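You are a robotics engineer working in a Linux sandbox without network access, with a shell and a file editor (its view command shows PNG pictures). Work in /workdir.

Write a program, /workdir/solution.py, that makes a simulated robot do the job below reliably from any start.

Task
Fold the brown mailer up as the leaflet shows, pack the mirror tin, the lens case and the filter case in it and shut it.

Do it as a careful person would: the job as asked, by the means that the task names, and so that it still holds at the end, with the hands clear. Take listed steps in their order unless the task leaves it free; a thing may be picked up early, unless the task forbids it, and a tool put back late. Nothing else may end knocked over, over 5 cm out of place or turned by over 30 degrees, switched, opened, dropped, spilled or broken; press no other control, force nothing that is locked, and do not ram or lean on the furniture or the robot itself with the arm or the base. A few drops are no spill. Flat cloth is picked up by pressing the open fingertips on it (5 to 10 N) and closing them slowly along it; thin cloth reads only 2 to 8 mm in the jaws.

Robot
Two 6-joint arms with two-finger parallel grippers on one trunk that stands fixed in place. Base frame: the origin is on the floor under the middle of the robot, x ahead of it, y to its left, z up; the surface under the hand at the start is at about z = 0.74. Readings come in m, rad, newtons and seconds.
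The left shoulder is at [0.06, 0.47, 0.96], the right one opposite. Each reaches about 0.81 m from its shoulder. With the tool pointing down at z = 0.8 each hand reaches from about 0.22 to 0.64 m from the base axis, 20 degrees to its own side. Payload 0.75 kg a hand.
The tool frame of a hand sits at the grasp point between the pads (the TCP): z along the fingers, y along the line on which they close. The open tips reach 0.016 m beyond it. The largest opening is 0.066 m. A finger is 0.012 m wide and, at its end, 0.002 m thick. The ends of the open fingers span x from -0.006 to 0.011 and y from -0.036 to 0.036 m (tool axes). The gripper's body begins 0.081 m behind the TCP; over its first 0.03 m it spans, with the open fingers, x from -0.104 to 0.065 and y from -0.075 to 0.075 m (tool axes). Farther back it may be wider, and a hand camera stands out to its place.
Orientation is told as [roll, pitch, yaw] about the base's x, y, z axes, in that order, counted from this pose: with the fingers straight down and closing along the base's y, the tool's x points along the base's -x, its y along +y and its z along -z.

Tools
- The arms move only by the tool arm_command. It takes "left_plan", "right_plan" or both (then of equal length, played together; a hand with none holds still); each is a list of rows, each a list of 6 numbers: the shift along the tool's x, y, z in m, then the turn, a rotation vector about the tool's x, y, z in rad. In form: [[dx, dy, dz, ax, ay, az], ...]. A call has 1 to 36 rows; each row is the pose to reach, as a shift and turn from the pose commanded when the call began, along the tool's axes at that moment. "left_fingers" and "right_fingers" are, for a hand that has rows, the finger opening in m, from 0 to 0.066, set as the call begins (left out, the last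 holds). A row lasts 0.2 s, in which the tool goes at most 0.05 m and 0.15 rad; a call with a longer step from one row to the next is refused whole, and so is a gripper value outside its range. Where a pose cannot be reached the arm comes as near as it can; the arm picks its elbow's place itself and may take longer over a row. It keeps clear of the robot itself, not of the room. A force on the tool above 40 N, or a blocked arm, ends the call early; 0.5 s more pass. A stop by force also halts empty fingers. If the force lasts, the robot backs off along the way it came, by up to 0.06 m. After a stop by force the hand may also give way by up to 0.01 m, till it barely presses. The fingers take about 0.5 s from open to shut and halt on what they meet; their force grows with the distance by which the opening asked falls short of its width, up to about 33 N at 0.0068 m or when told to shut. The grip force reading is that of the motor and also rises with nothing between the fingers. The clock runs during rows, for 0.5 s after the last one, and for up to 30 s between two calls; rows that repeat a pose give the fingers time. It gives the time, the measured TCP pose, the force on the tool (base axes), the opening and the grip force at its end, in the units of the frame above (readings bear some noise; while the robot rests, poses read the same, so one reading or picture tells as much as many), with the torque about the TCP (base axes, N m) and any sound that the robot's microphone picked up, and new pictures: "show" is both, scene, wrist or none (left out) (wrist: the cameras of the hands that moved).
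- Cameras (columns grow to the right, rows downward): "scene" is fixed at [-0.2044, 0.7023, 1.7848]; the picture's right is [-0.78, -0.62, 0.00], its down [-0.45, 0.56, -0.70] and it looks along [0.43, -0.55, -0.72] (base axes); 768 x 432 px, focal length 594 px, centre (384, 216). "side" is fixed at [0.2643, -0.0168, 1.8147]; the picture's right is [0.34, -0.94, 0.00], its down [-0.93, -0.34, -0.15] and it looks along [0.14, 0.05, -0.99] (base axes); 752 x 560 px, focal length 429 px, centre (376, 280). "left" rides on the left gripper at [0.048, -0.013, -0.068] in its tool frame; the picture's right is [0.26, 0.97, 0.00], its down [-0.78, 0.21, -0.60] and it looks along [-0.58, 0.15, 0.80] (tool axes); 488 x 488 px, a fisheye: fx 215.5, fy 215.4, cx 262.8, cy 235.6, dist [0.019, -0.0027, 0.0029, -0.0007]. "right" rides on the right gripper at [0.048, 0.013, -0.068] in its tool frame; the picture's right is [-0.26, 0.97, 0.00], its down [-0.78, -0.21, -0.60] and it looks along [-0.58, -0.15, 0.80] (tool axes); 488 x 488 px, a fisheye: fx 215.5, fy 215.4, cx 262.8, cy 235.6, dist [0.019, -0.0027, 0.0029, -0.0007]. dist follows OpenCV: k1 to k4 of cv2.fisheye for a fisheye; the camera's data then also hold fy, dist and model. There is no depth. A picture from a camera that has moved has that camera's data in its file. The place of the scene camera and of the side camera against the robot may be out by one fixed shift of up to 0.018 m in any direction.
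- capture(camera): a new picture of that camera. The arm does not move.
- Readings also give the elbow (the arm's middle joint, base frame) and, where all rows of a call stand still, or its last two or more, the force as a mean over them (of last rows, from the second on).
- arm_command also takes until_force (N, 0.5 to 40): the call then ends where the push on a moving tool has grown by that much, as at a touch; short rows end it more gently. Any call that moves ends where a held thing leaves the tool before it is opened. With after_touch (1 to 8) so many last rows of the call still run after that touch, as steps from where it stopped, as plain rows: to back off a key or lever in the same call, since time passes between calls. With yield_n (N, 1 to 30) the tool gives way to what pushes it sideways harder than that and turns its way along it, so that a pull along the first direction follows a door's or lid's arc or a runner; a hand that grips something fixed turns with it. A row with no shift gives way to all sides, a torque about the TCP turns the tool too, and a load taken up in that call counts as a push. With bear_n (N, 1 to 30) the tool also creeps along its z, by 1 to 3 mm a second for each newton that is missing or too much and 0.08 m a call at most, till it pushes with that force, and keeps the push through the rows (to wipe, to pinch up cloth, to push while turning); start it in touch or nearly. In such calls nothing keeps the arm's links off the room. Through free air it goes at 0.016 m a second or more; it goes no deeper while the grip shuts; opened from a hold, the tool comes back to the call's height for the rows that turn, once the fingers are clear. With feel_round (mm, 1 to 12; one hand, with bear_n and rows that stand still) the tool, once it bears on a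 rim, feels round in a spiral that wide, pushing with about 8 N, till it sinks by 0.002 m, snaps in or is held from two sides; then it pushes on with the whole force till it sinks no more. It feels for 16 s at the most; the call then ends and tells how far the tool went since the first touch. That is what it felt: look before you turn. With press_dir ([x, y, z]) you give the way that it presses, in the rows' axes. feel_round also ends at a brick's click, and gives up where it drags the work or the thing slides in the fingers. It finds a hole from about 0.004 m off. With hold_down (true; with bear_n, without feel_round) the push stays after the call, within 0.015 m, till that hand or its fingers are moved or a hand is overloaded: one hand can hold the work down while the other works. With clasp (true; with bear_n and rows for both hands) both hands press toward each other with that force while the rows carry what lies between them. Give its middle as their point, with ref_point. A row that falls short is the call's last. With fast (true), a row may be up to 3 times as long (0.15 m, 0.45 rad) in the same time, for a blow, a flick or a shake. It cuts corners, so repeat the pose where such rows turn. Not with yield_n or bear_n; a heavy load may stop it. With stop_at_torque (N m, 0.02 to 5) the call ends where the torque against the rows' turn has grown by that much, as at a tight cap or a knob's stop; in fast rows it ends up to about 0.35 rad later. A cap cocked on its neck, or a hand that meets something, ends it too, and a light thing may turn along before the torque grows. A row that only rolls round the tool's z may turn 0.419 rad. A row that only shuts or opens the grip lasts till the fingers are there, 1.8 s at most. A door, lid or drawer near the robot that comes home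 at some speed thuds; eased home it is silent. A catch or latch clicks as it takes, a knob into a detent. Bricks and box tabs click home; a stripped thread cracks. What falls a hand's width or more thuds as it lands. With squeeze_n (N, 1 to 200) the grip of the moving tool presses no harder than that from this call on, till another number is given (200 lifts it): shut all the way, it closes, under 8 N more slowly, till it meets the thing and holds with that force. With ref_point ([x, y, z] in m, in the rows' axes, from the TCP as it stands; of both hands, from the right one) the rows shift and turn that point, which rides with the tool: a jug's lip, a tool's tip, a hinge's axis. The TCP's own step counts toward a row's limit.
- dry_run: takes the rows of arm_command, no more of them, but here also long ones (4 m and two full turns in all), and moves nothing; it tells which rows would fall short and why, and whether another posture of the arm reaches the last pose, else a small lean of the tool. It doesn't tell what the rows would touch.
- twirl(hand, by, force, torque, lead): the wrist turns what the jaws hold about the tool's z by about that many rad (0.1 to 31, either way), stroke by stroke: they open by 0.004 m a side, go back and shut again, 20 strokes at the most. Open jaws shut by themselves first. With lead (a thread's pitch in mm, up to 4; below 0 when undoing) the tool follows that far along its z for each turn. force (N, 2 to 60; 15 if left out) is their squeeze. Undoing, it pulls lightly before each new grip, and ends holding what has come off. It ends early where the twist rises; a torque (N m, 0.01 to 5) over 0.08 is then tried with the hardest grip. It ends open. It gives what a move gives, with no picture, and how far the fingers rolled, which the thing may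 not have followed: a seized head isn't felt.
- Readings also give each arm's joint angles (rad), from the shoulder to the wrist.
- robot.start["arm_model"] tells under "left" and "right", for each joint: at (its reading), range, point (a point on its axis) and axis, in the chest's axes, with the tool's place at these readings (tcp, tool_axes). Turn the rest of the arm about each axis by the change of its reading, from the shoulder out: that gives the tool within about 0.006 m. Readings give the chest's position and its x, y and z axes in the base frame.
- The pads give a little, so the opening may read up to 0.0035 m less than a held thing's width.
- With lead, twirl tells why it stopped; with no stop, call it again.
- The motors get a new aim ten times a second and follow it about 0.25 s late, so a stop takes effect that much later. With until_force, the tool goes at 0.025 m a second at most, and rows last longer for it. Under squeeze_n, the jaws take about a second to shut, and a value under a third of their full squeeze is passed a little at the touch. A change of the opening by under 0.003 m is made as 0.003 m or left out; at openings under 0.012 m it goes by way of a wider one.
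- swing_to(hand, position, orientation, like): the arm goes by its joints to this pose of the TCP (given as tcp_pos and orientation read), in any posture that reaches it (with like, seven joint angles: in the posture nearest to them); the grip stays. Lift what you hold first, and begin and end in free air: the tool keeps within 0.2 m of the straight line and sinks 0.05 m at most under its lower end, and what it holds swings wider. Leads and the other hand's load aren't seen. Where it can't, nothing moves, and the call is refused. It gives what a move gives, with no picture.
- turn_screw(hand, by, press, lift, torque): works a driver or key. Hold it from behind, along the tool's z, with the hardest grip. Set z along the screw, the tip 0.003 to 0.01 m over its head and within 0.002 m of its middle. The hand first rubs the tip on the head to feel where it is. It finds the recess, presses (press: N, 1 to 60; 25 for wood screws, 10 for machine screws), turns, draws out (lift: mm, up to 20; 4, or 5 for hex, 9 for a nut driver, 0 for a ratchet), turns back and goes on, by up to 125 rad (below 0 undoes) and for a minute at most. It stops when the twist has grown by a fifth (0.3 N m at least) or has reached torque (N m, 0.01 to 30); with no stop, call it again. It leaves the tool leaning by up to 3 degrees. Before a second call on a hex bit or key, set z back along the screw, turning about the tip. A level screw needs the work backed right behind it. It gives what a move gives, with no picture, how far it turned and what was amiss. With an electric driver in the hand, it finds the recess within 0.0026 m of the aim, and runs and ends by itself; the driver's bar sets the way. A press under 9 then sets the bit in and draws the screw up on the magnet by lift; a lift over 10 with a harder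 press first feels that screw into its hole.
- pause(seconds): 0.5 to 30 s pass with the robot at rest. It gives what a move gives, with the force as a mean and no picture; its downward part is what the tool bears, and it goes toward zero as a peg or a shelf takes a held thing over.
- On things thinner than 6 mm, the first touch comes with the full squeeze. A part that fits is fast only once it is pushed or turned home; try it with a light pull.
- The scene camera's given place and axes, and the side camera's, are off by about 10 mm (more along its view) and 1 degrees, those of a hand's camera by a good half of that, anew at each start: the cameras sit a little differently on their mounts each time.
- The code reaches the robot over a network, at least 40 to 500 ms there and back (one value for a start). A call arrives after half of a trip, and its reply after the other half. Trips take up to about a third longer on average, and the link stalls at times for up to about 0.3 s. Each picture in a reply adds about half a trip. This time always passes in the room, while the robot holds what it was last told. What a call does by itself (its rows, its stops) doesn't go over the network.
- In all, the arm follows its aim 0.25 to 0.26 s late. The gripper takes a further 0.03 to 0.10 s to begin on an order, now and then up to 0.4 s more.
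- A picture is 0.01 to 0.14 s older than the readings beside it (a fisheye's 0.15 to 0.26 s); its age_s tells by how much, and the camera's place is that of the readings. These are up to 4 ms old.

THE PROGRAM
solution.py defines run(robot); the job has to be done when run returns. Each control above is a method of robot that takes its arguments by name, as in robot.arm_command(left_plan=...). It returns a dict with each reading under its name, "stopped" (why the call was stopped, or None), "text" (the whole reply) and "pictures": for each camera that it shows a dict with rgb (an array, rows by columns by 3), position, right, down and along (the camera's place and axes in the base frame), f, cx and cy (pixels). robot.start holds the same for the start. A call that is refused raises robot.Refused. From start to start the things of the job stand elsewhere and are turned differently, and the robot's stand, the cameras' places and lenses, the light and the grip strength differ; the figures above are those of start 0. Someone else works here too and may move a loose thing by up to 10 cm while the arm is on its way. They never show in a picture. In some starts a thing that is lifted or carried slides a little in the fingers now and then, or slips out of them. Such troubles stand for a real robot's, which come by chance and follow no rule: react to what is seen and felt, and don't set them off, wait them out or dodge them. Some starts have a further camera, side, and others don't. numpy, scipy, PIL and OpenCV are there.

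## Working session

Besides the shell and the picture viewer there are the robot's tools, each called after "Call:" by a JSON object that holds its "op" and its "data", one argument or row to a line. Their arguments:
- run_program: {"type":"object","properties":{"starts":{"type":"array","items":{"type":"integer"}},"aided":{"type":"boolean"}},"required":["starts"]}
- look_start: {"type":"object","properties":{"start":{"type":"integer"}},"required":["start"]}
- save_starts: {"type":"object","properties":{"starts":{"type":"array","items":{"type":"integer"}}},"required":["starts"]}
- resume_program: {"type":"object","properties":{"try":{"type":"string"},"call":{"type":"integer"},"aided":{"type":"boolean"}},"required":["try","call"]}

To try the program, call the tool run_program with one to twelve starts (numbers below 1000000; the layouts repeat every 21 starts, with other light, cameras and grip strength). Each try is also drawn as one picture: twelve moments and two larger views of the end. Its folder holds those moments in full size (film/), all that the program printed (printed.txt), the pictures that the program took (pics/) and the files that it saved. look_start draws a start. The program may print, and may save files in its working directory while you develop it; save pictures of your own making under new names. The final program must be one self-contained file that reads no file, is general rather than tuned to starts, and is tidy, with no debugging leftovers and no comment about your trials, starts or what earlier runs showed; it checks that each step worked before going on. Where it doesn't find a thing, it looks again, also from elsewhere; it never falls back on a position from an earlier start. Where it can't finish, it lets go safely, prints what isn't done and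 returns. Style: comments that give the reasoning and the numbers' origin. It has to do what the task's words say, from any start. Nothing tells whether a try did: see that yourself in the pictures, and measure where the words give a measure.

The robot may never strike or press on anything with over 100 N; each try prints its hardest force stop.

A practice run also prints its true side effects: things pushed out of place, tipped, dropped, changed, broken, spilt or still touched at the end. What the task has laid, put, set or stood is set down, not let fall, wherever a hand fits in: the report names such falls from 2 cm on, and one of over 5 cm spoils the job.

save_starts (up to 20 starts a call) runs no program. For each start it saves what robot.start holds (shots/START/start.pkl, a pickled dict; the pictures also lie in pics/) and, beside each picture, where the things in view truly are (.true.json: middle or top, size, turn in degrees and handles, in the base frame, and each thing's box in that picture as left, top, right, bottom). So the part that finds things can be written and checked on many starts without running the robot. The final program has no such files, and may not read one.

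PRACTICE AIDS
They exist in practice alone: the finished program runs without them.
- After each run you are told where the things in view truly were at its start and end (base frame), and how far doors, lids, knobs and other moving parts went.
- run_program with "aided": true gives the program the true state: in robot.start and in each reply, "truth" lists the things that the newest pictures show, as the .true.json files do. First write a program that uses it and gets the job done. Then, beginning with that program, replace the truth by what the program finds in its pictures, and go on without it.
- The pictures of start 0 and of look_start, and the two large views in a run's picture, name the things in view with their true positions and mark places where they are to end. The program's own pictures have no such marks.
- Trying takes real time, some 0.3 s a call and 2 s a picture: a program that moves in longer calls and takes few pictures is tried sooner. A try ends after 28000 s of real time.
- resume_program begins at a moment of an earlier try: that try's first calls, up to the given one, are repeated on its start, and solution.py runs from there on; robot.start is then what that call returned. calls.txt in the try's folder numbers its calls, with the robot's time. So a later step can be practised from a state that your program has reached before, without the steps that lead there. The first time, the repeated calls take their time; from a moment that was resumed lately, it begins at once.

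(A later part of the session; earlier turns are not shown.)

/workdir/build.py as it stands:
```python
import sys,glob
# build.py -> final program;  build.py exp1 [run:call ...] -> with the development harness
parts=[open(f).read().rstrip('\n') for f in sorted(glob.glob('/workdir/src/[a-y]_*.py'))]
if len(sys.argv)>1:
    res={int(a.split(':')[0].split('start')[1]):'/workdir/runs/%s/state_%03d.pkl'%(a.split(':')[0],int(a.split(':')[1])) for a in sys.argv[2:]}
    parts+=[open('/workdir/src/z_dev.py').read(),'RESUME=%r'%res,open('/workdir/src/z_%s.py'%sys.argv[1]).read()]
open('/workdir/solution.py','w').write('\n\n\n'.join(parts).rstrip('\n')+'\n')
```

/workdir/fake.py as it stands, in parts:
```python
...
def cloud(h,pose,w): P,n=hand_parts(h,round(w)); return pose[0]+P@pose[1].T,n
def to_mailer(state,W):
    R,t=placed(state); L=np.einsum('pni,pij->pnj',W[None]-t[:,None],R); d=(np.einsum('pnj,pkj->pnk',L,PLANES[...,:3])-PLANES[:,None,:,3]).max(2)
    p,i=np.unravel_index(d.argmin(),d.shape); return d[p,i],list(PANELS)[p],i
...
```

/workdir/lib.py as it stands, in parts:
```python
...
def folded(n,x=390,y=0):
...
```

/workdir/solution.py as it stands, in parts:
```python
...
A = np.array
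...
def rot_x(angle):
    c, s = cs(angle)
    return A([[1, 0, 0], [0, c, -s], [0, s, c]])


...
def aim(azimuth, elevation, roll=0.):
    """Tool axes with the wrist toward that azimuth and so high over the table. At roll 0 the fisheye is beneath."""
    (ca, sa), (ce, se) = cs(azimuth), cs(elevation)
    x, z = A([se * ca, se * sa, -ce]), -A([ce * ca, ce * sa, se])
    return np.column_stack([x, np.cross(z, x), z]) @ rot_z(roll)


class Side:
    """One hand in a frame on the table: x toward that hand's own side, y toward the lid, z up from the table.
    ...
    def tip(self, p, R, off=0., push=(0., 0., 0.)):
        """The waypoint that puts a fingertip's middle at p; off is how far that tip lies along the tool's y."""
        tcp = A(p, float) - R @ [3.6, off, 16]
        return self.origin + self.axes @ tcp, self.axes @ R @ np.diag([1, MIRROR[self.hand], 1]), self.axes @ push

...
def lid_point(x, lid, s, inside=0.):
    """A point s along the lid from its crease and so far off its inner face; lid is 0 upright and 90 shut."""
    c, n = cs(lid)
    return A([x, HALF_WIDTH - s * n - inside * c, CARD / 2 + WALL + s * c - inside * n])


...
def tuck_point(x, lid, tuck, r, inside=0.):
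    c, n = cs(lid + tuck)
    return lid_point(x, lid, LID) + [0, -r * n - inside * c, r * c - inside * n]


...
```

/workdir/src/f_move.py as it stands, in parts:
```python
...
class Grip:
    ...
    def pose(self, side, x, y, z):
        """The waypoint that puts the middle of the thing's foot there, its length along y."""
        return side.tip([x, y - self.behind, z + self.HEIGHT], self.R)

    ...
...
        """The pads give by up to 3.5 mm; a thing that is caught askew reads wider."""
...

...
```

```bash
        # at 121 it jams on the wings; jaws of 44 mm hold it at 113.
        F.go(on_lid(max(lid, 46), max(lid - 45, 1), 44, 2.5), 44, hold=3)
        F.go([on_lid(angle, angle - 45, 44, 2.5) for angle in (52, 57, 62, 67) if angle > lid], step=6, turn=4)
        F.go(on_lid(69, 10, 60, 3), 60, hold=2)
        leave_side(G)
    else:
        F.go([aside, backed(on_lid(lid, 0, 60, 0), 0, 30)], 60, travel=True)
    F.go([on_lid(angle, 0, 60, force) for angle, force in ((76, 4), (82, 4), (88, 5), (90, 8))], step=6, hold=8)
    F.go([on_lid(90, 0, 60, 0), F.tip([25, -40, 130], aim(0, 66))])
    return dict(lid=90, tuck=89, back=90)
'''
open(f,'w').write(s)
sub(f,"""        swing_flap(F, at, F.tip(lid_point(55, lid, 48, CARD / 2), R), mailer[F.hand + ' wing'] - 6)
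""","""        angle = swing_flap(F, at, F.tip(lid_point(55, lid, 48, CARD / 2), R), min(mailer[F.hand + ' wing'], 0) - 6)
    return {F.hand + ' wing': angle}
""")
sub(f,"""    F.go(at(54, 160))
    leave_side(G)
""","""    F.go(at(54, 160))
    leave_side(G)
    return dict(tuck=50)
""")

f='src/f_move.py'
sub(f,'''def drag(rig, mailer, goal, handles):
    """Each hand presses on a panel that lies flat, and together they slide and turn the mailer to the goal."""
''','''def drag(goal, handles, F, G, mailer):
    """Each hand presses on a panel that lies flat, and together they slide and turn the mailer to the goal."""
    rig = F.rig
''')
sub(f,"""for hand in HANDS}, step=15)
""","""for hand in HANDS}, step=15)
    return goal
""")
s=open(f).read(); s=s[:s.index("    def frames(")]+'''    def frame(self, rig, thing):
        """The frame on the thing in which the nearer hand reaches this grip with the least strain on its wrist."""
        (length, width, disc), hand = THINGS[self.name][:3], 'left' if thing[1] > 0 else 'right'
        frames = [Side(rig, hand, spot(*thing[:2], thing[2] - 90 + turn))
                  for turn in range(0, 360, 15 if disc else 90 if length == width else 180)]
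        frames = [frame for frame in frames if feasible(hand, [self.pose(frame, 0, 0, z) for z in (0, 50, 110)])]
        if not frames:
            raise Trouble(f'the {self.name} lies out of reach')

        def strain(frame):
            p, R, _ = self.pose(frame, 0, 0, 0)
            q, rail = inverse(hand, p, R), p[0] - 90 * R[0, 2] - 75 * abs(R[0, 1]) - 32 * abs(R[0, 0])
            return abs(q[3]) + abs(q[4] - 1.3) + .3 * abs(q[5]) + max(0, STAND + 15 - rail) / 5
        return min(frames, key=strain)

    def check(self, side):
        """The pads give by up to 3.5 mm; a thing that is caught askew reads wider."""
        if not -5 < side.rig.opening(side.hand) - self.width < 3:
            raise Trouble(f'the {self.name} is not in the fingers')

    def set_down(self, side):
        """On the table, at the frame's origin. Empty fingers may be over the thing, so they do not come down."""
        side.go(self.pose(side, 0, 0, LOW), travel=True)
        if side.rig.opening(side.hand) > 10:
            side.go(self.pose(side, 0, 0, 0), step=12, hold=1)
            side.go(self.pose(side, 0, 0, 0), OPEN, hold=2)
        side.go(self.pose(side, 0, 0, 100), OPEN, step=35)


def push_to_end(name, thing, F, G, mailer):
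    """A shut hand pushes a packed thing toward the nearer side wall."""
    x, y = thing[0] * MIRROR[F.hand], thing[1] + 4      # the leaning finger meets the top edge 4 mm before its tip
    way, width, R = np.sign(x), THINGS[name][1], Grip(name, 22).R
    # There a shut finger's back stands 7 mm off the hand's middle.
    start, end = x - way * (width / 2 + 19), way * (PACKING_END - width - 7)
    F.go([F.tip([170, -20, 110], R), F.tip([start, y, 90], R)], 0, travel=True)
    F.go(F.tip([start, y, 30], R))
    F.go([F.tip([start, y, 9], R), F.tip([end, y, 9], R)], step=8, hold=2)
    F.go([F.tip([end - way * 12, y, 14], R), F.tip([0, y, 90], R), F.tip([170, -20, 120], R)], step=25)
    return {}
'''
s=s.replace('''class Grip:''','''LOW, HIGH = 28., 74.        # a carried thing's foot passes over the other things, and over the mailer's walls
PACKING_END = 73.5          # the wings come down beyond this, 3 mm thick and leaning in by up to 5 mm


class Grip:''')
open(f,'w').write(s)
E
cat > src/h_job.py <<'E'
# ----------------------------------------------------------------------------------------------------------- the job

# The flat blank lies near the robot so that its lid clears the leaflet. With the back wall up it moves out, to give
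# the hands room between the front wall and the robot's stand.
FLAT_SPOT, WORK_SPOT = spot(315., 0.), spot(390., 0.)
WORK_ZONE = 345.        # to either side: the side wall's edge, an open hand beyond it and half a thing

HOME = (170, 0, 135), aim(0, 50)        # each camera looks at the mailer from its side
OVERVIEW = (230, 0, 230), aim(0, 65)
OUTLOOKS = [((480, 0, 260), aim(0, 80)), ((330, 120, 260), aim(-30, 75)), ((330, -60, 260), aim(0, 85, 60))]
# Poses round the blank that turn each joint far enough to tell its offset from the others.
TOUR = [((150, 0, 130), aim(0, 50)), ((150, 0, 100), aim(0, 28)), ((120, 20, 120), aim(0, 45, 90)),
        ((60, 20, 130), aim(0, 85, 90)), ((50, 0, 130), aim(0, 80)), ((60, -10, 130), rot_x(10) @ aim(0, 85, -90))]
ROUNDS = 'right', 'right', 'left', 'left', 'right', 'left'      # the hand that folds, attempt by attempt


def in_reach(points):
    return (points[..., 0] > 190) & (points[..., 0] < 680) & (points[..., 1] > -520)


class Job:
    def __init__(self, robot):
        self.rig = Rig(robot)
        self.mailer, self.spot = None, FLAT_SPOT
        self.things = {}            # name: x, y and turn, as last seen on the table
        self.packed = {}            # name: x and y in the mailer's frame
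        self.sightings, self.places = [], []

    # ---- finding out where things are

    def pictures(self, plans):
        self.rig.move(plans, dict.fromkeys(plans, OPEN), travel=True, hold=2, show='wrist')
        return [View(self.rig.arms[hand], self.rig.last) for hand in plans]

    def pictures_from(self, pose, place=WORK_SPOT):
        return self.pictures({hand: Side(self.rig, hand, place).tip(*pose) for hand in HANDS})

    def survey(self, views=()):
        """Finds the flat blank, calibrates the arms on it and finds the things. Gives the views of the table."""
        for outlook in OUTLOOKS:
            views = [*views, *self.pictures_from(outlook), *self.pictures_from(OVERVIEW)]
            self.mailer = find_blank(views)
            tour = self.calibrate() if self.mailer else None
            if tour:
                break
            views = []
        else:
            raise Trouble('the flat blank is not to be seen')
        views += tour
        for view in views:
            view.locate()
        for name in THINGS:
            self.search(name, views)
        return views

    def calibrate(self):
        """Each hand in turn looks at the flat blank from all round. Gives the views, or None if they disagree."""
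        views = []
        for hand in HANDS:
            y = min(self.mailer['y'], 20) if hand == 'right' else max(self.mailer['y'], -20)
            side = Side(self.rig, hand, spot(np.clip(self.mailer['x'], 330, 400), y))
            for pose in TOUR:
                views += self.pictures({hand: side.tip(*pose)})
            side.go(side.tip(*OVERVIEW), travel=True)
        arms, places = self.rig.arms, self.places + [[self.mailer[key] for key in PLACE]]
        before = {hand: (arm.offsets, arm.mount) for hand, arm in arms.items()}
        mounts = {hand: fit_mount([view for view in views if view.arm.hand == hand]) for hand in HANDS}
        if not self.sightings:
            for hand in HANDS:
                arms[hand].mount = mounts[hand][0]
        for reaches in ((30, 30, 20, 12, 6, 3), (12, 6, 3, 3)):
            turn, origin, sightings = rot_z(self.mailer['yaw']), A([self.mailer['x'], self.mailer['y'], TABLE]), []
            for view in views:
                view.locate()
                _, ((p, R),), share = fit_mailer([view], self.mailer, {}, (20, 4), reaches)
                if share > .7:
                    sightings.append((view, len(self.places), (turn.T @ (p - origin), turn.T @ R)))
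            if min(sum(view.arm.hand == hand for view, _, _ in sightings) for hand in HANDS) < 3:
                break
            places, misses = calibrate(arms, mounts, self.sightings + sightings, places)
            self.mailer = flat_mailer(*places[-1])
        else:
            if np.percentile(misses, 75) < 5:
                self.sightings, self.places = self.sightings + sightings, places.tolist()
                for hand in HANDS:
                    self.rig.take_over(hand)
                return views
        for hand, arm in arms.items():
            arm.offsets, arm.mount = before[hand]
        return None

    def search(self, name, views=()):
        """Finds a thing on the table in these views, or else in new ones from elsewhere."""
        for pose in (None, *OUTLOOKS, OVERVIEW) if views else (*OUTLOOKS, OVERVIEW):
            views = [*views, *(self.pictures_from(pose) if pose else ())]
            self.things[name] = find_thing(name, views, in_reach)
            if self.things[name] is not None:
                return
        del self.things[name]
        raise Trouble(f'the {name} is not to be seen')

    def look(self, changes):
        """Follows the mailer through a step; if it is not where it should be, searches for it."""
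        x, y = pivot(dict(self.mailer, **changes))
        place, found = spot(np.clip(x - 35, 315, 430), np.clip(y, -60, 60)), []
        for hand, arm in self.rig.arms.items():
            if not arm.sure:
                side = Side(self.rig, hand, place)
                side.go(side.tip(*HOME), OPEN, travel=True)
                self.rig.swing(hand, side.tip(*HOME))
        for pose, far in ((HOME, False), (HOME, True), (OVERVIEW, True), (OUTLOOKS[1], True)):
            found.append(follow_mailer(self.pictures_from(pose, place), self.mailer, changes, far))
            mailer, share = max(found, key=lambda pair: pair[1])
            if share > .8:
                break
        if share < .65:
            raise Trouble('the mailer is not to be seen')
        self.mailer = mailer

    def look_inside(self):
        side = Side(self.rig, 'left', self.mailer)
        view, = self.pictures({side.hand: side.tip([0, -20, 130], aim(0, 90, -90))})
        side.go(side.tip([170, -20, 135], aim(0, 80, -70)), travel=True)
        mailer, (view.pose,), _ = fit_mailer([view], self.mailer, dict(x=4, y=4, yaw=1, lid=3), (1.5, .4), (10, 6, 3, 3))
        found = {name: find_thing(name, [view], lambda p: np.all(abs(in_frame(mailer, p)) < [68, 34], -1), packed=True)
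                 for name in THINGS}
        self.packed = {name: in_frame(mailer, thing[:2]) for name, thing in found.items() if thing is not None}

    # ---- taking a step

    def attempt(self, step, hand):
        """Takes a step, and looks what has come of it. If it is cut short, the hands let go first."""
        try:
            changes = step(Side(self.rig, hand, self.mailer), Side(self.rig, OTHER[hand], self.mailer), self.mailer)
            self.rig.effort = 1.
        except Trouble as trouble:
            print(f'A step was broken off: {trouble}.')
            changes = {}
            self.rig.back_off(hand)
            self.rig.back_off(OTHER[hand])
        self.look(changes)

    def centre(self):
        """Brings the mailer to its spot if it has strayed from there, turning it by up to 50 degrees at a stroke."""
        for slack in (2, *[1] * 10, 2):
            mailer = self.mailer
            away, turn = np.linalg.norm(pivot(self.spot) - pivot(mailer)), wrap(self.spot['yaw'] - mailer['yaw'])
            if away < 12 * slack and abs(turn) < 3 * slack:
                return
            turn = 0 if away > 50 and abs(turn) > 20 else turn / np.ceil(abs(turn) / 50 + 1e-6)
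            goal = about(pivot(self.spot), mailer['yaw'] + turn)
            if max(mailer['left outer'], mailer['right outer']) > 8 and mailer['front'] > 60:
                self.attempt(partial(carry, goal), 'right' if turn < 0 else 'left')
            else:
                flat = max(mailer[name] for name in HINGES) < 6
                self.attempt(partial(drag, goal, HANDLES if flat else both_halves([(125, 0)])), 'right')
        raise Trouble('the mailer does not come to its spot')

    def fold(self, step, hand):
        self.centre()
        self.attempt(step, hand)

    def repeat(self, step, hands, done):
        for hand in hands:
            if not done():
                self.fold(step, hand)
        if not done():
            raise Trouble('the card does not stay folded')

    # ---- handling the things

    @contextmanager
    def carrying(self, grip):
        """Looks at a thing from right above and picks it up. If the way on fails, the thing is put back."""
        name = grip.name
        for _ in range(5):
            if name not in self.things:
                self.search(name)
            side, before = grip.frame(self.rig, self.things[name]), self.things.pop(name)[:2]
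            view, = self.pictures({side.hand: grip.pose(side, 0, 0, 90)})
            thing = find_thing(name, [view], lambda p: np.linalg.norm(p - before, axis=-1) < 150)
            if thing is not None:
                self.things[name] = thing
                if np.linalg.norm(thing[:2] - before) < 25:
                    break
        else:
            raise Trouble(f'the {name} does not lie still')
        side = grip.frame(self.rig, self.things[name])
        side.go(grip.pose(side, 0, 0, 50), travel=True)
        side.go(grip.pose(side, 0, 0, 0), step=15, hold=1)
        side.go(grip.pose(side, 0, 0, 0), 0, hold=4, squeeze_n=200)
        grip.check(side)
        try:
            side.go(grip.pose(side, 0, 0, LOW), hold=1)
            grip.check(side)
            yield side.hand
        except Trouble:
            self.rig.take_over(side.hand)
            p, R = self.rig.pose(side.hand)
            if self.rig.opening(side.hand) > 10:
                side.go([(A([*p[:2], TABLE + HIGH + 30]), R), grip.pose(side, 0, 0, HIGH)], travel=True)
                grip.set_down(side)
            raise

    def needed_room(self, plan):
        """How far each cell lies outside what the blank sweeps on its way to its spot and what the hands work in."""
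        way, (x, y, _) = pivot(FLAT_SPOT) - pivot(self.mailer), np.moveaxis(plan.points, -1, 0)
        swept = np.linalg.norm(plan.points[..., :2] - pivot(FLAT_SPOT), axis=2) < SWEEP
        for u in np.linspace(0, 1, 5):
            moved = dict(self.mailer, x=self.mailer['x'] + way[0] * u, y=self.mailer['y'] + way[1] * u)
            swept |= footprint(moved, plan.cell, swept.shape) > 0
        return np.min([clearance(~swept, plan) - 45, abs(y) - WORK_ZONE, x - 280], 0)

    def parking_place(self, name, plan):
        """The nearest place on bare table that is not needed and leaves an open hand room."""
        bare = plan.mean(lambda warm, rosy, light: (abs(warm) < .12) & (abs(rosy) < .12) & (abs(light) < .45)) > .5
        x, y, _ = np.moveaxis(plan.points, -1, 0)
        for other, thing in self.things.items():
            bare[np.hypot(x - thing[0], y - thing[1]) < (48 if other == name else 36)] = other == name
        bare |= footprint(self.mailer, plan.cell, bare.shape) > 0
        room, thing = clearance(cv2.medianBlur(bare.astype(np.uint8), 3), plan), self.things[name]
        cost = np.hypot(x - thing[0], y - thing[1]) + np.hypot(x - 380, abs(y) - 380) + 20 * np.maximum(85 - room, 0)
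        cost[(self.needed_room(plan) < 15) | (y * thing[1] < 0) | (x > 540) | (abs(y) > 590)] = np.inf
        return plan.points[np.unravel_index(cost.argmin(), cost.shape)][:2]

    def park(self, name, plan, F, G, mailer):
        """Leaves a thing out of the way with its length along x, as it is taken for packing."""
        grip = Grip(name)
        with self.carrying(grip) as hand:
            place = self.parking_place(name, plan)
            side = Side(self.rig, hand, spot(*place))
            side.go(grip.pose(side, 0, 0, LOW), travel=True)
            grip.check(side)
        grip.set_down(side)
        self.things[name] = A([*place, 0.])
        return {}

    def put_in(self, name, F, G, mailer):
        """Sets a thing down in the middle of the widest free stretch, as far as that leaves the fingers room.

        The first two lie toward the lid. The filter case is held by its near end, where the fingers pass them.
        """
        grip, y = (Grip(name, 3, 14), -2) if name == 'filter case' else (Grip(name, 22), 16)
        taken = sorted((x - THINGS[other][1] / 2, x + THINGS[other][1] / 2) for other, (x, _) in self.packed.items())
        gaps = np.reshape([-PACKING_END, *np.ravel(taken), PACKING_END], (-1, 2))
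        middle = np.clip(max(gaps, key=np.diff).mean(), -24, 24) if taken else -24
        with self.carrying(grip) as hand:
            side, x = Side(self.rig, hand, mailer), middle * MIRROR[hand]
            side.go([grip.pose(side, 215, -10, LOW), grip.pose(side, 175, -10, HIGH)], travel=True)
            grip.check(side)
            side.go([grip.pose(side, 120, -10, HIGH), grip.pose(side, x, y, HIGH)], travel=True)
            for shift in (0, 4, -4, 8, -8, 0):      # a hand that stays high has the thing on a neighbour's edge
                side.go(grip.pose(side, x + shift, y, 27), step=14)
                grip.check(side)
                side.go(grip.pose(side, x + shift, y, CARD), step=10, hold=1)
                if side.where()[2] < CARD + Grip.HEIGHT + 6:
                    break
        side.go(grip.pose(side, x + shift, y, CARD), grip.width + 6, hold=2)
        side.go([grip.pose(side, x + shift, y, 35), grip.pose(side, x, y, 85)], step=15)
        side.go(grip.pose(side, 170, -10, 110), travel=True)
        return {}

    # ---- the stages

    def lay_out(self):
        """Clears the middle of the table and lays the blank square there. The second round sees it from nearer by."""
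        views = [View(arm, self.rig.last) for arm in self.rig.arms.values()]
        for hand in HANDS:
            self.rig.swing(hand, Side(self.rig, hand, WORK_SPOT).tip(*OVERVIEW))
        for first_views in (views, ()):
            plan = Plan(self.survey(first_views), 5, 0)
            self.look({})
            for name in list(THINGS) * 3:
                if name not in self.things:
                    self.search(name)
                column, row = np.round(plan.cell(self.things[name])).astype(int)
                if self.needed_room(plan)[row, column] < 0:
                    self.attempt(partial(self.park, name, plan), 'left')
            self.centre()

    def back_wall(self):
        for hand in ROUNDS:
            if self.mailer['back'] < 12:
                self.fold(crease_wing, hand)
            if self.mailer['back'] < 28 and max(self.mailer[hand + ' wing'] + 5, self.mailer['back']) > 12:
                self.fold(lift_back, hand)
            if self.mailer['back'] >= 28:
                self.fold(fold_back, hand)
            if self.mailer['back'] > 72:
                self.spot = WORK_SPOT
                return
        raise Trouble('the back wall does not stand')

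    def front_wall(self):
        for hand in ROUNDS:
            if self.mailer['front'] < 16:
                self.fold(crease_front, hand)
            if 7 < self.mailer['front'] < 28:
                self.fold(lift_front, hand)
            if self.mailer['front'] >= 28:
                self.fold(fold_front, hand)
            if self.mailer['front'] > 72:
                return
        raise Trouble('the front wall does not stand')

    def ears(self):
        for hand in ROUNDS[1:3]:
            self.repeat(fold_ears, [hand] * 4,
                        lambda: min(self.mailer[f'{hand} {wall} ear'] for wall in ('front', 'back')) >= EAR_DONE)

    def side_walls(self):
        for hand in ROUNDS[:3]:
            if self.mailer['lid'] > 3 or self.mailer[hand + ' wing'] > 7:
                self.fold(lean_lid, hand)
        for hand in ROUNDS[1:3]:
            def angle(strip):
                return self.mailer[f'{hand} {strip}']

            for _ in range(5):
                if angle('outer') < 8:
                    self.fold(crease_side, hand)
                if angle('outer') < 25 and sum(map(angle, STRIPS)) > 9:
                    self.fold(lift_side, hand)
                if angle('outer') >= 25:
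                    self.fold(roll_side if angle('outer') < 80 else lock_side, hand)
                if angle('outer') >= 80 and self.mailer.get(hand + ' clicked'):
                    break
            if angle('outer') < 80:
                raise Trouble(f'the {hand} wall does not lock')

    def pack(self):
        """The fingers need 30 mm beside a thing, so the first two are set down short of their ends and pushed there."""
        for name in 'mirror tin', 'lens case', 'filter case':
            for _ in range(6):
                if name not in self.packed:
                    self.fold(partial(self.put_in, name), 'left')
                elif name != 'filter case' and self.may_push(name):
                    self.fold(partial(push_to_end, name, self.packed[name]), 'left')
                else:
                    break
                self.look_inside()
        if len(self.packed) < len(THINGS):
            raise Trouble(f'only these are seen in the mailer: {", ".join(self.packed)}')

    def may_push(self, name):
        """Whether a packed thing lies short of its end, with its half of the mailer to itself."""
        x = self.packed[name][0]
        return abs(x) + THINGS[name][1] / 2 < PACKING_END - 3 and all(
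            other * np.sign(x) < abs(x) - 65 for key, (other, _) in self.packed.items() if key != name)

    def flaps(self):
        for hand in ROUNDS[1:3]:
            self.repeat(fold_wing, [hand] * 4, lambda: self.mailer[hand + ' wing'] > 84)
        self.repeat(fold_tuck, ROUNDS[2:], lambda: self.mailer['tuck'] > 38)

    def lid(self):
        self.repeat(shut_lid, ROUNDS[2:], lambda: lid_angle(self.mailer) > 86)


def clearance(free, plan):
    """For each cell, the distance to the nearest one that is not free."""
    return cv2.distanceTransform(free.astype(np.uint8), cv2.DIST_L2, 5) * plan.step


STAGES = [('laying the blank out', Job.lay_out), ('the back wall', Job.back_wall), ('the front wall', Job.front_wall),
          ('the ears', Job.ears), ('the side walls', Job.side_walls), ('packing', Job.pack),
          ('the wings and the tuck flap', Job.flaps), ('shutting the lid', Job.lid)]


def run(robot):
    job = Job(robot)
    for number, (_, stage) in enumerate(STAGES):
        try:
            stage(job)
        except Trouble as trouble:      # each step has let go and drawn the hands back by now
            print(f'Stopped, as {trouble}. Not done: {", ".join(name for name, _ in STAGES[number:])}.')
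            return
    print('The mailer is folded, packed and shut.')
E
cat > src/z_dev.py <<'E'
# ---- development only
import pickle, time, traceback, os
np.set_printoptions(precision=2, suppress=True, linewidth=200)
NAMES={'front':'front wall','back':'back wall','lid':'lid','tuck':'tuck flap'}
for _h in HANDS:
    for _a,_b in (('front ear','front ear'),('back ear','back ear'),('wing','lid wing'),('outer','outer wall'),('top','wall top'),('inner','inner wall')): NAMES[f'{_h} {_a}']=f'{_h} {_b}'
SHORT={n:''.join(w[0] for w in n.split()) for n in HINGES}
class Dev:
    T={}; calls=0; n=0; log=[]; fresh=set(); tag=''; views=[]; shares=[]; stage=0; score=0
def note(*a):
    with open('log.txt','a') as f: print(*a,file=f)
def absorb(r):
    t=r.get('truth')
    if t is None: return
    for x in (t['things'] if isinstance(t,dict) else t):
        n=x['name'].replace('brown mailer ',''); Dev.T[n]=x; Dev.fresh.add(n)
def true_mailer():
    if 'brown mailer' not in Dev.T: return None
    m=Dev.T['brown mailer']; s=flat_mailer(m['centre'][0]*1e3,m['centre'][1]*1e3,m['yaw'])
    for n,t in NAMES.items():
        if t in Dev.T: s[n]=float(Dev.T[t]['now'])
    return s
def true_thing(name):
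    t=Dev.T.get(name); return A([t['centre'][0]*1e3,t['centre'][1]*1e3,t['yaw']]) if t else np.zeros(3)
def brief(s,stale=False): return '%.0f %.0f %.0f '%(s['x'],s['y'],s['yaw'])+' '.join('%s%.0f%s'%(SHORT[n],s[n],'?' if stale and NAMES[n] not in Dev.fresh else '') for n in HINGES if abs(s[n])>2.5)
def freeze(v): return dict(hand=v.arm.hand,lens=v.lens,q=v.q,opening=v.opening,offsets=v.arm.offsets,mount=v.arm.mount)
def thaw(d,arm=None):
    if arm is None: arm=Arm(d['hand']); arm.offsets,arm.mount=d['offsets'],d['mount']
    h=d['hand']; return View(arm,{'pictures':{h:d['lens']},h+'_joint angles':np.insert(d['q'],2,0),h+'_grip_width':d['opening']/1e3})
def keep(kind,views,**k):
    pickle.dump(dict(views=[freeze(v) for v in views],T=dict(Dev.T),fresh=set(Dev.fresh),truth=true_mailer(),call=Dev.calls,**k),open('%s_%03d.pkl'%(kind,Dev.calls),'wb'))
E
cat > src/z_exp1.py <<'E'
_call=Rig.call
def call(self,name,**k):
    try: r=_call(self,name,**k)
    except Trouble as t: note('REFUSED',t); raise
    Dev.calls+=1; absorb(r)
    fr=[f for f in traceback.extract_stack() if f.name not in('call','play','move','go','<module>','wrapper','pictures','pictures_from')][-1]
    Dev.log.append(dict(n=Dev.calls,where='%s:%d'%(fr.name,fr.lineno),t=r['time_s'],stopped=r['stopped'],heard=re.findall(r'heard:.*',r['text']),
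        **{h:dict(q=self.joints(h),off=self.arms[h].offsets,goal=self.arms[h].goal,push=self.arms[h].push,F=r[h+'_wrist_force'],M=r[h+'_torque'],w=self.opening(h),moved=h+'_plan' in k) for h in HANDS},truth=true_mailer()))
    if r['stopped'] or 'out of reach' in r['text']: note('  STOP',Dev.calls,Dev.log[-1]['where'],str(r['stopped'] or re.findall('.*out of reach.*',r['text']))[:130])
    if any('click' not in h for h in Dev.log[-1]['heard']): note('  HEARD',Dev.calls,Dev.log[-1]['where'],Dev.log[-1]['heard'])
    return r
Rig.call=call
def film(rig):
    if Dev.T:
        for cam in ('scene','side'):
            try: absorb(rig.robot.capture(camera=cam)); Dev.calls+=1
            except rig.robot.Refused: pass
def checkpoint(job):
    pickle.dump(dict(arms={h:a.__dict__ for h,a in job.rig.arms.items()},job={k:v for k,v in job.__dict__.items() if k not in('rig','sightings')},T=Dev.T,calls=Dev.calls,stage=Dev.stage),open('state_%03d.pkl'%Dev.calls,'wb'))
    pickle.dump(Dev.log,open('trace.pkl','wb'))
_follow=follow_mailer
def follow_mailer(views,*a):
    r=_follow(views,*a); Dev.views+=views; Dev.shares.append(round(float(r[1]),2)); return r
_best=Plan.best
def best(s,sc):
    r=_best(s,sc); Dev.score=r[3]; return r
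Plan.best=best
_look=Job.look
def look(self,changes):
    Dev.fresh=set(); Dev.views=[]; Dev.shares=[]; before=dict(self.mailer)
    try: _look(self,changes)
    finally:
        film(self.rig); t,m=true_mailer(),self.mailer; keep('look',Dev.views,before=before,changes=changes,fit=m,step=Dev.tag); checkpoint(self)
        err=' '.join('%s%+.0f'%(SHORT[n],m[n]-t[n]) for n in HINGES if abs(m[n]-t[n])>4 and NAMES[n] in Dev.fresh) if t else ''
        note(Dev.calls,'%.0fs'%self.rig.last['time_s'],Dev.tag,brief(t or m),'|',' '.join('%.0f'%wrap(m[k]-t[k]) for k in PLACE) if t else '',err,*Dev.shares)
Job.look=look
_attempt=Job.attempt
def attempt(self,step,hand):
    Dev.tag=getattr(step,'func',step).__name__+' '+hand[0]
    def logged(*a):
        try: return step(*a)
        except Trouble as t: note('  TROUBLE',Dev.calls,t,[f.name for f in traceback.extract_tb(t.__traceback__)][1:4]); raise
    _attempt(self,logged,hand)
Job.attempt=attempt
_find=find_thing
def find_thing(name,views,allowed,packed=False):
    r=_find(name,views,allowed,packed)
    if not packed:
        if len(views)==1: keep('hover',views,name=name)
        note('  %s%d'%(name[:4],len(views)),None if r is None else (r-true_thing(name)*[1,1,0 if not Dev.T else 1]).round().tolist(),'%.2f'%Dev.score)
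    elif name=='mirror tin': keep('inside',views)
    return r
_calibrate=calibrate
def calibrate(arms,mounts,sightings,places):
    r=_calibrate(arms,mounts,sightings,places); Dev.cal='%d %.1f %.1f'%(len(sightings),np.median(r[1]),r[1].max()); return r
_survey=Job.survey
def survey(self,views=()):
    V=_survey(self,views); keep('survey',V); Dev.tag='survey '+Dev.cal; return V
Job.survey=survey
_inside=Job.look_inside
def look_inside(self):
    _inside(self); m=true_mailer(); checkpoint(self)
    note('  inside',{n[:4]:p.round().tolist() for n,p in self.packed.items()},[(n[:4],*(rot_z(-m['yaw'])@(A(Dev.T[n]['centre'])*1e3-[m['x'],m['y'],740])).round().tolist(),round(wrap(Dev.T[n]['yaw']-m['yaw']))) for n in self.packed] if m else '')
Job.look_inside=look_inside
def run(robot):
    job=Job(robot); absorb(robot.start)
    if RESUME:
        d=pickle.load(open(RESUME[int(os.getcwd().split('start')[-1])],'rb'))
        for h in HANDS: job.rig.arms[h].__dict__.update(d['arms'][h])
        job.__dict__.update(d['job']); Dev.T=d['T']; Dev.calls=d['calls']; Dev.stage=d['stage']
    try:
        for Dev.stage in range(Dev.stage,len(STAGES)): STAGES[Dev.stage][1](job)
        print('done',job.rig.last['time_s'])
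    except Trouble as t: print('STOPPED',t,STAGES[Dev.stage][0],Dev.calls)
    finally: pickle.dump(Dev.log,open('trace.pkl','wb'))
E
sed -i "s/.read().replace('Rig.call=call','')/.read()/" lib.py
sed -i "s/for h in HANDS: rig.take_over(h); /for h in HANDS: rig.take_over(h); rig.arms[h].command=ps[h]; /" fake.py
cat > u10.py <<'E'
exec(open('fake.py').read())
def st(n,**k): return dict(folded(n),**k)
check(shut_lid,'left',st(5),st(6))
check(shut_lid,'left',st(6,lid=75),st(6))
check(lock_side,'right',st(4),st(4))
check(partial(carry,spot(380,20,-84)),'left',st(4),st(4)) if 0 else None
for f,n in ((partial(carry,spot(380,20,-84)),'carry'),(partial(push_to_end,'mirror tin',(-24,16)),'pushL'),(partial(push_to_end,'lens case',(24,16)),'pushR')):
    f.__name__=n; check(f,'left',st(4),st(4))
E
python3 u10.py
```

```text
shut_lid left 26s
  press_side 378 r0 -0 f-/right outer@0|r1 -0 f-/right outer@0
  shut_lid 419 l0 -1 f+/tuck@42
  shut_lid 423 l0 -1 f+/tuck@83
  shut_lid 424 l0 -1 f+/tuck@97|l1 -1 f-/lid@-0
  shut_lid 425 l0 -1 rail/tuck@97|l1 3 f-/front@0
  leave_side 382 r0 1 f+/right top@-0|r1 1 f+/right top@-0
  shut_lid 429 l0 -1 rail/tuck@129|l1 -1 f+/lid@4
  shut_lid 430 l0 -1 rail/tuck@113|l1 -0 f+/lid@0
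  check 71 l0 -1 f+/tuck@51
shut_lid left 10s
  shut_lid 429 l0 -1 f+/lid@-0|l1 -1 f+/lid@4
  shut_lid 430 l0 -1 f+/lid@14|l1 -0 f+/lid@0
lock_side right 25s
  click_home 335 r0 -1 f+/right inner@4|r1 -1 f+/right inner@4
  click_home 337 r0 -1 f-/right outer@4|r1 -1 f-/right outer@4
  click_home 337 r0 -1 f+/right outer@4|r1 -1 f+/right outer@4
  click_home 337 r0 -1 f-/right top@25|r1 -1 f-/right top@25
  click_home 337 r0 -1 f+/right inner@14|r1 -1 f+/right inner@14
  click_home 337 r0 -1 f+/right outer@4|r1 -1 f+/right outer@4
  click_home 341 r0 -1 f+/front@61|r1 -1 f+/front@61
  click_home 342 r0 3 f+/front@56|r1 3 f+/front@56
carry left 13s
  holding_front 209 l0 -1 f+/front@-0|l1 -1 f+/front@-0
  holding_front 210 l0 -1 f+/front@-0|l1 -1 f+/front@-0
  holding_front 212 l0 -1 f+/front@14|l1 -1 f+/front@14
pushL left 16s
  push_to_end 105 l0 2 fish/tuck@78|l1 2 fish/tuck@78
  push_to_end 106 l0 2 fish/tuck@78|l1 2 fish/tuck@78
  push_to_end 107 l0 2 fish/lid@78|l1 2 fish/lid@78
  push_to_end 108 l0 2 fish/lid@78|l1 2 fish/lid@78
pushR left 16s
  push_to_end 105 l0 2 fish/tuck@78|l1 2 fish/tuck@78
  push_to_end 106 l0 2 fish/tuck@78|l1 2 fish/tuck@78
  push_to_end 107 l0 2 fish/lid@78|l1 2 fish/lid@78
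  push_to_end 108 l0 2 fish/lid@78|l1 2 fish/lid@78
```

```bash
cd /workdir && sed -i 's/thing\[1\] + 4      # the leaning finger meets the top edge 4 mm/thing[1] + 5      # the leaning finger meets the top edge 5 mm/; s/Grip(name, 22).R/Grip(name, 27).R/' src/f_move.py && cat > u10.py <<'E'
exec(open('fake.py').read())
def st(n,**k): return dict(folded(n),**k)
f=partial(push_to_end,'lens case',(24,16)); f.__name__='p'; check(f,'left',st(4),st(4),10)
m=st(5); F=Side(None,'left',m)
def parts(pose,w,S):
    W,n=cloud('left',pose,w); n=A(n); out=[]
    for k in sorted(set(n)):
        d,p,i=to_mailer(S,W[n==k])
        if d<12: out.append('%s/%s %.1f@%.0f'%(k,p,d,16-((W[n==k][i]-pose[0])@pose[1])[2]))
    return out
fl=lambda lid,tuck:F.tip(tuck_point(-20,lid,tuck,32,-3),aim(0,66),27)
li=lambda lid,tilt,o:F.tip(lid_point(-20,lid,56,-3),rot_x(tilt)@aim(0,66),-o/2)
for l,t in ((0,50),(3,84),(25,90),(45,95)): print(l,t,parts(fl(l,t),54,st(5,lid=l,tuck=t)))
for l,t in ((46,110),(46,113),(46,116),(57,113),(67,113)): print(l,t,parts(li(l,l-45,44),44,st(5,lid=l,tuck=t)))
print(parts(li(69,10,60),60,st(5,lid=69,tuck=100)),parts(li(76,0,60),60,st(5,lid=76,tuck=97)),parts(li(90,0,60),60,st(6)))
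E
python3 u10.py; python3 build.py exp1; python3 -c "import ast;ast.parse(open('/workdir/solution.py').read())"
```

```text
p left 16s
  push_to_end 105 l0 10 fish/tuck@78|l1 10 fish/tuck@78
  push_to_end 106 l0 10 fish/lid@78|l1 10 fish/lid@78
  push_to_end 107 l0 4 f+/base@-0|l1 4 f+/base@-0
  push_to_end 108 l0 9 f-/base@0|l1 9 f-/base@0
0 50 ['f-/tuck -1.4@-0']
3 84 ['f-/tuck -0.6@-0']
25 90 ['f-/tuck -0.3@-0']
45 95 ['f+/lid 3.1@-0', 'f-/tuck 0.2@-0']
46 110 ['f+/lid 0.1@0', 'f-/tuck -1.4@0']
46 113 ['f+/lid 0.1@0', 'f-/tuck -1.5@-0']
46 116 ['f+/lid 0.1@0', 'f-/tuck -1.3@0']
57 113 ['f+/lid 0.1@-0', 'f-/tuck -1.5@0']
67 113 ['f+/lid 0.1@-0', 'f-/tuck -1.5@-0']
['f+/lid -0.2@0', 'f-/tuck 10.0@0'] ['f+/lid -0.4@-0'] ['f+/lid -0.5@-0', 'f-/front 11.5@-0']
```

```bash
cd /workdir && sed -i 's/jaws of 44 mm/jaws of 45 mm/; s/, 44, 2.5), 44, hold=3/, 45, 2.5), 45, hold=3/; s/angle - 45, 44, 2.5/angle - 45, 45, 2.5/' src/g_fold.py && grep -n "45, 2.5" src/g_fold.py && python3 build.py exp1
```

```text
423:        F.go(on_lid(max(lid, 46), max(lid - 45, 1), 45, 2.5), 45, hold=3)
424:        F.go([on_lid(angle, angle - 45, 45, 2.5) for angle in (52, 57, 62, 67) if angle > lid], step=6, turn=4)
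```

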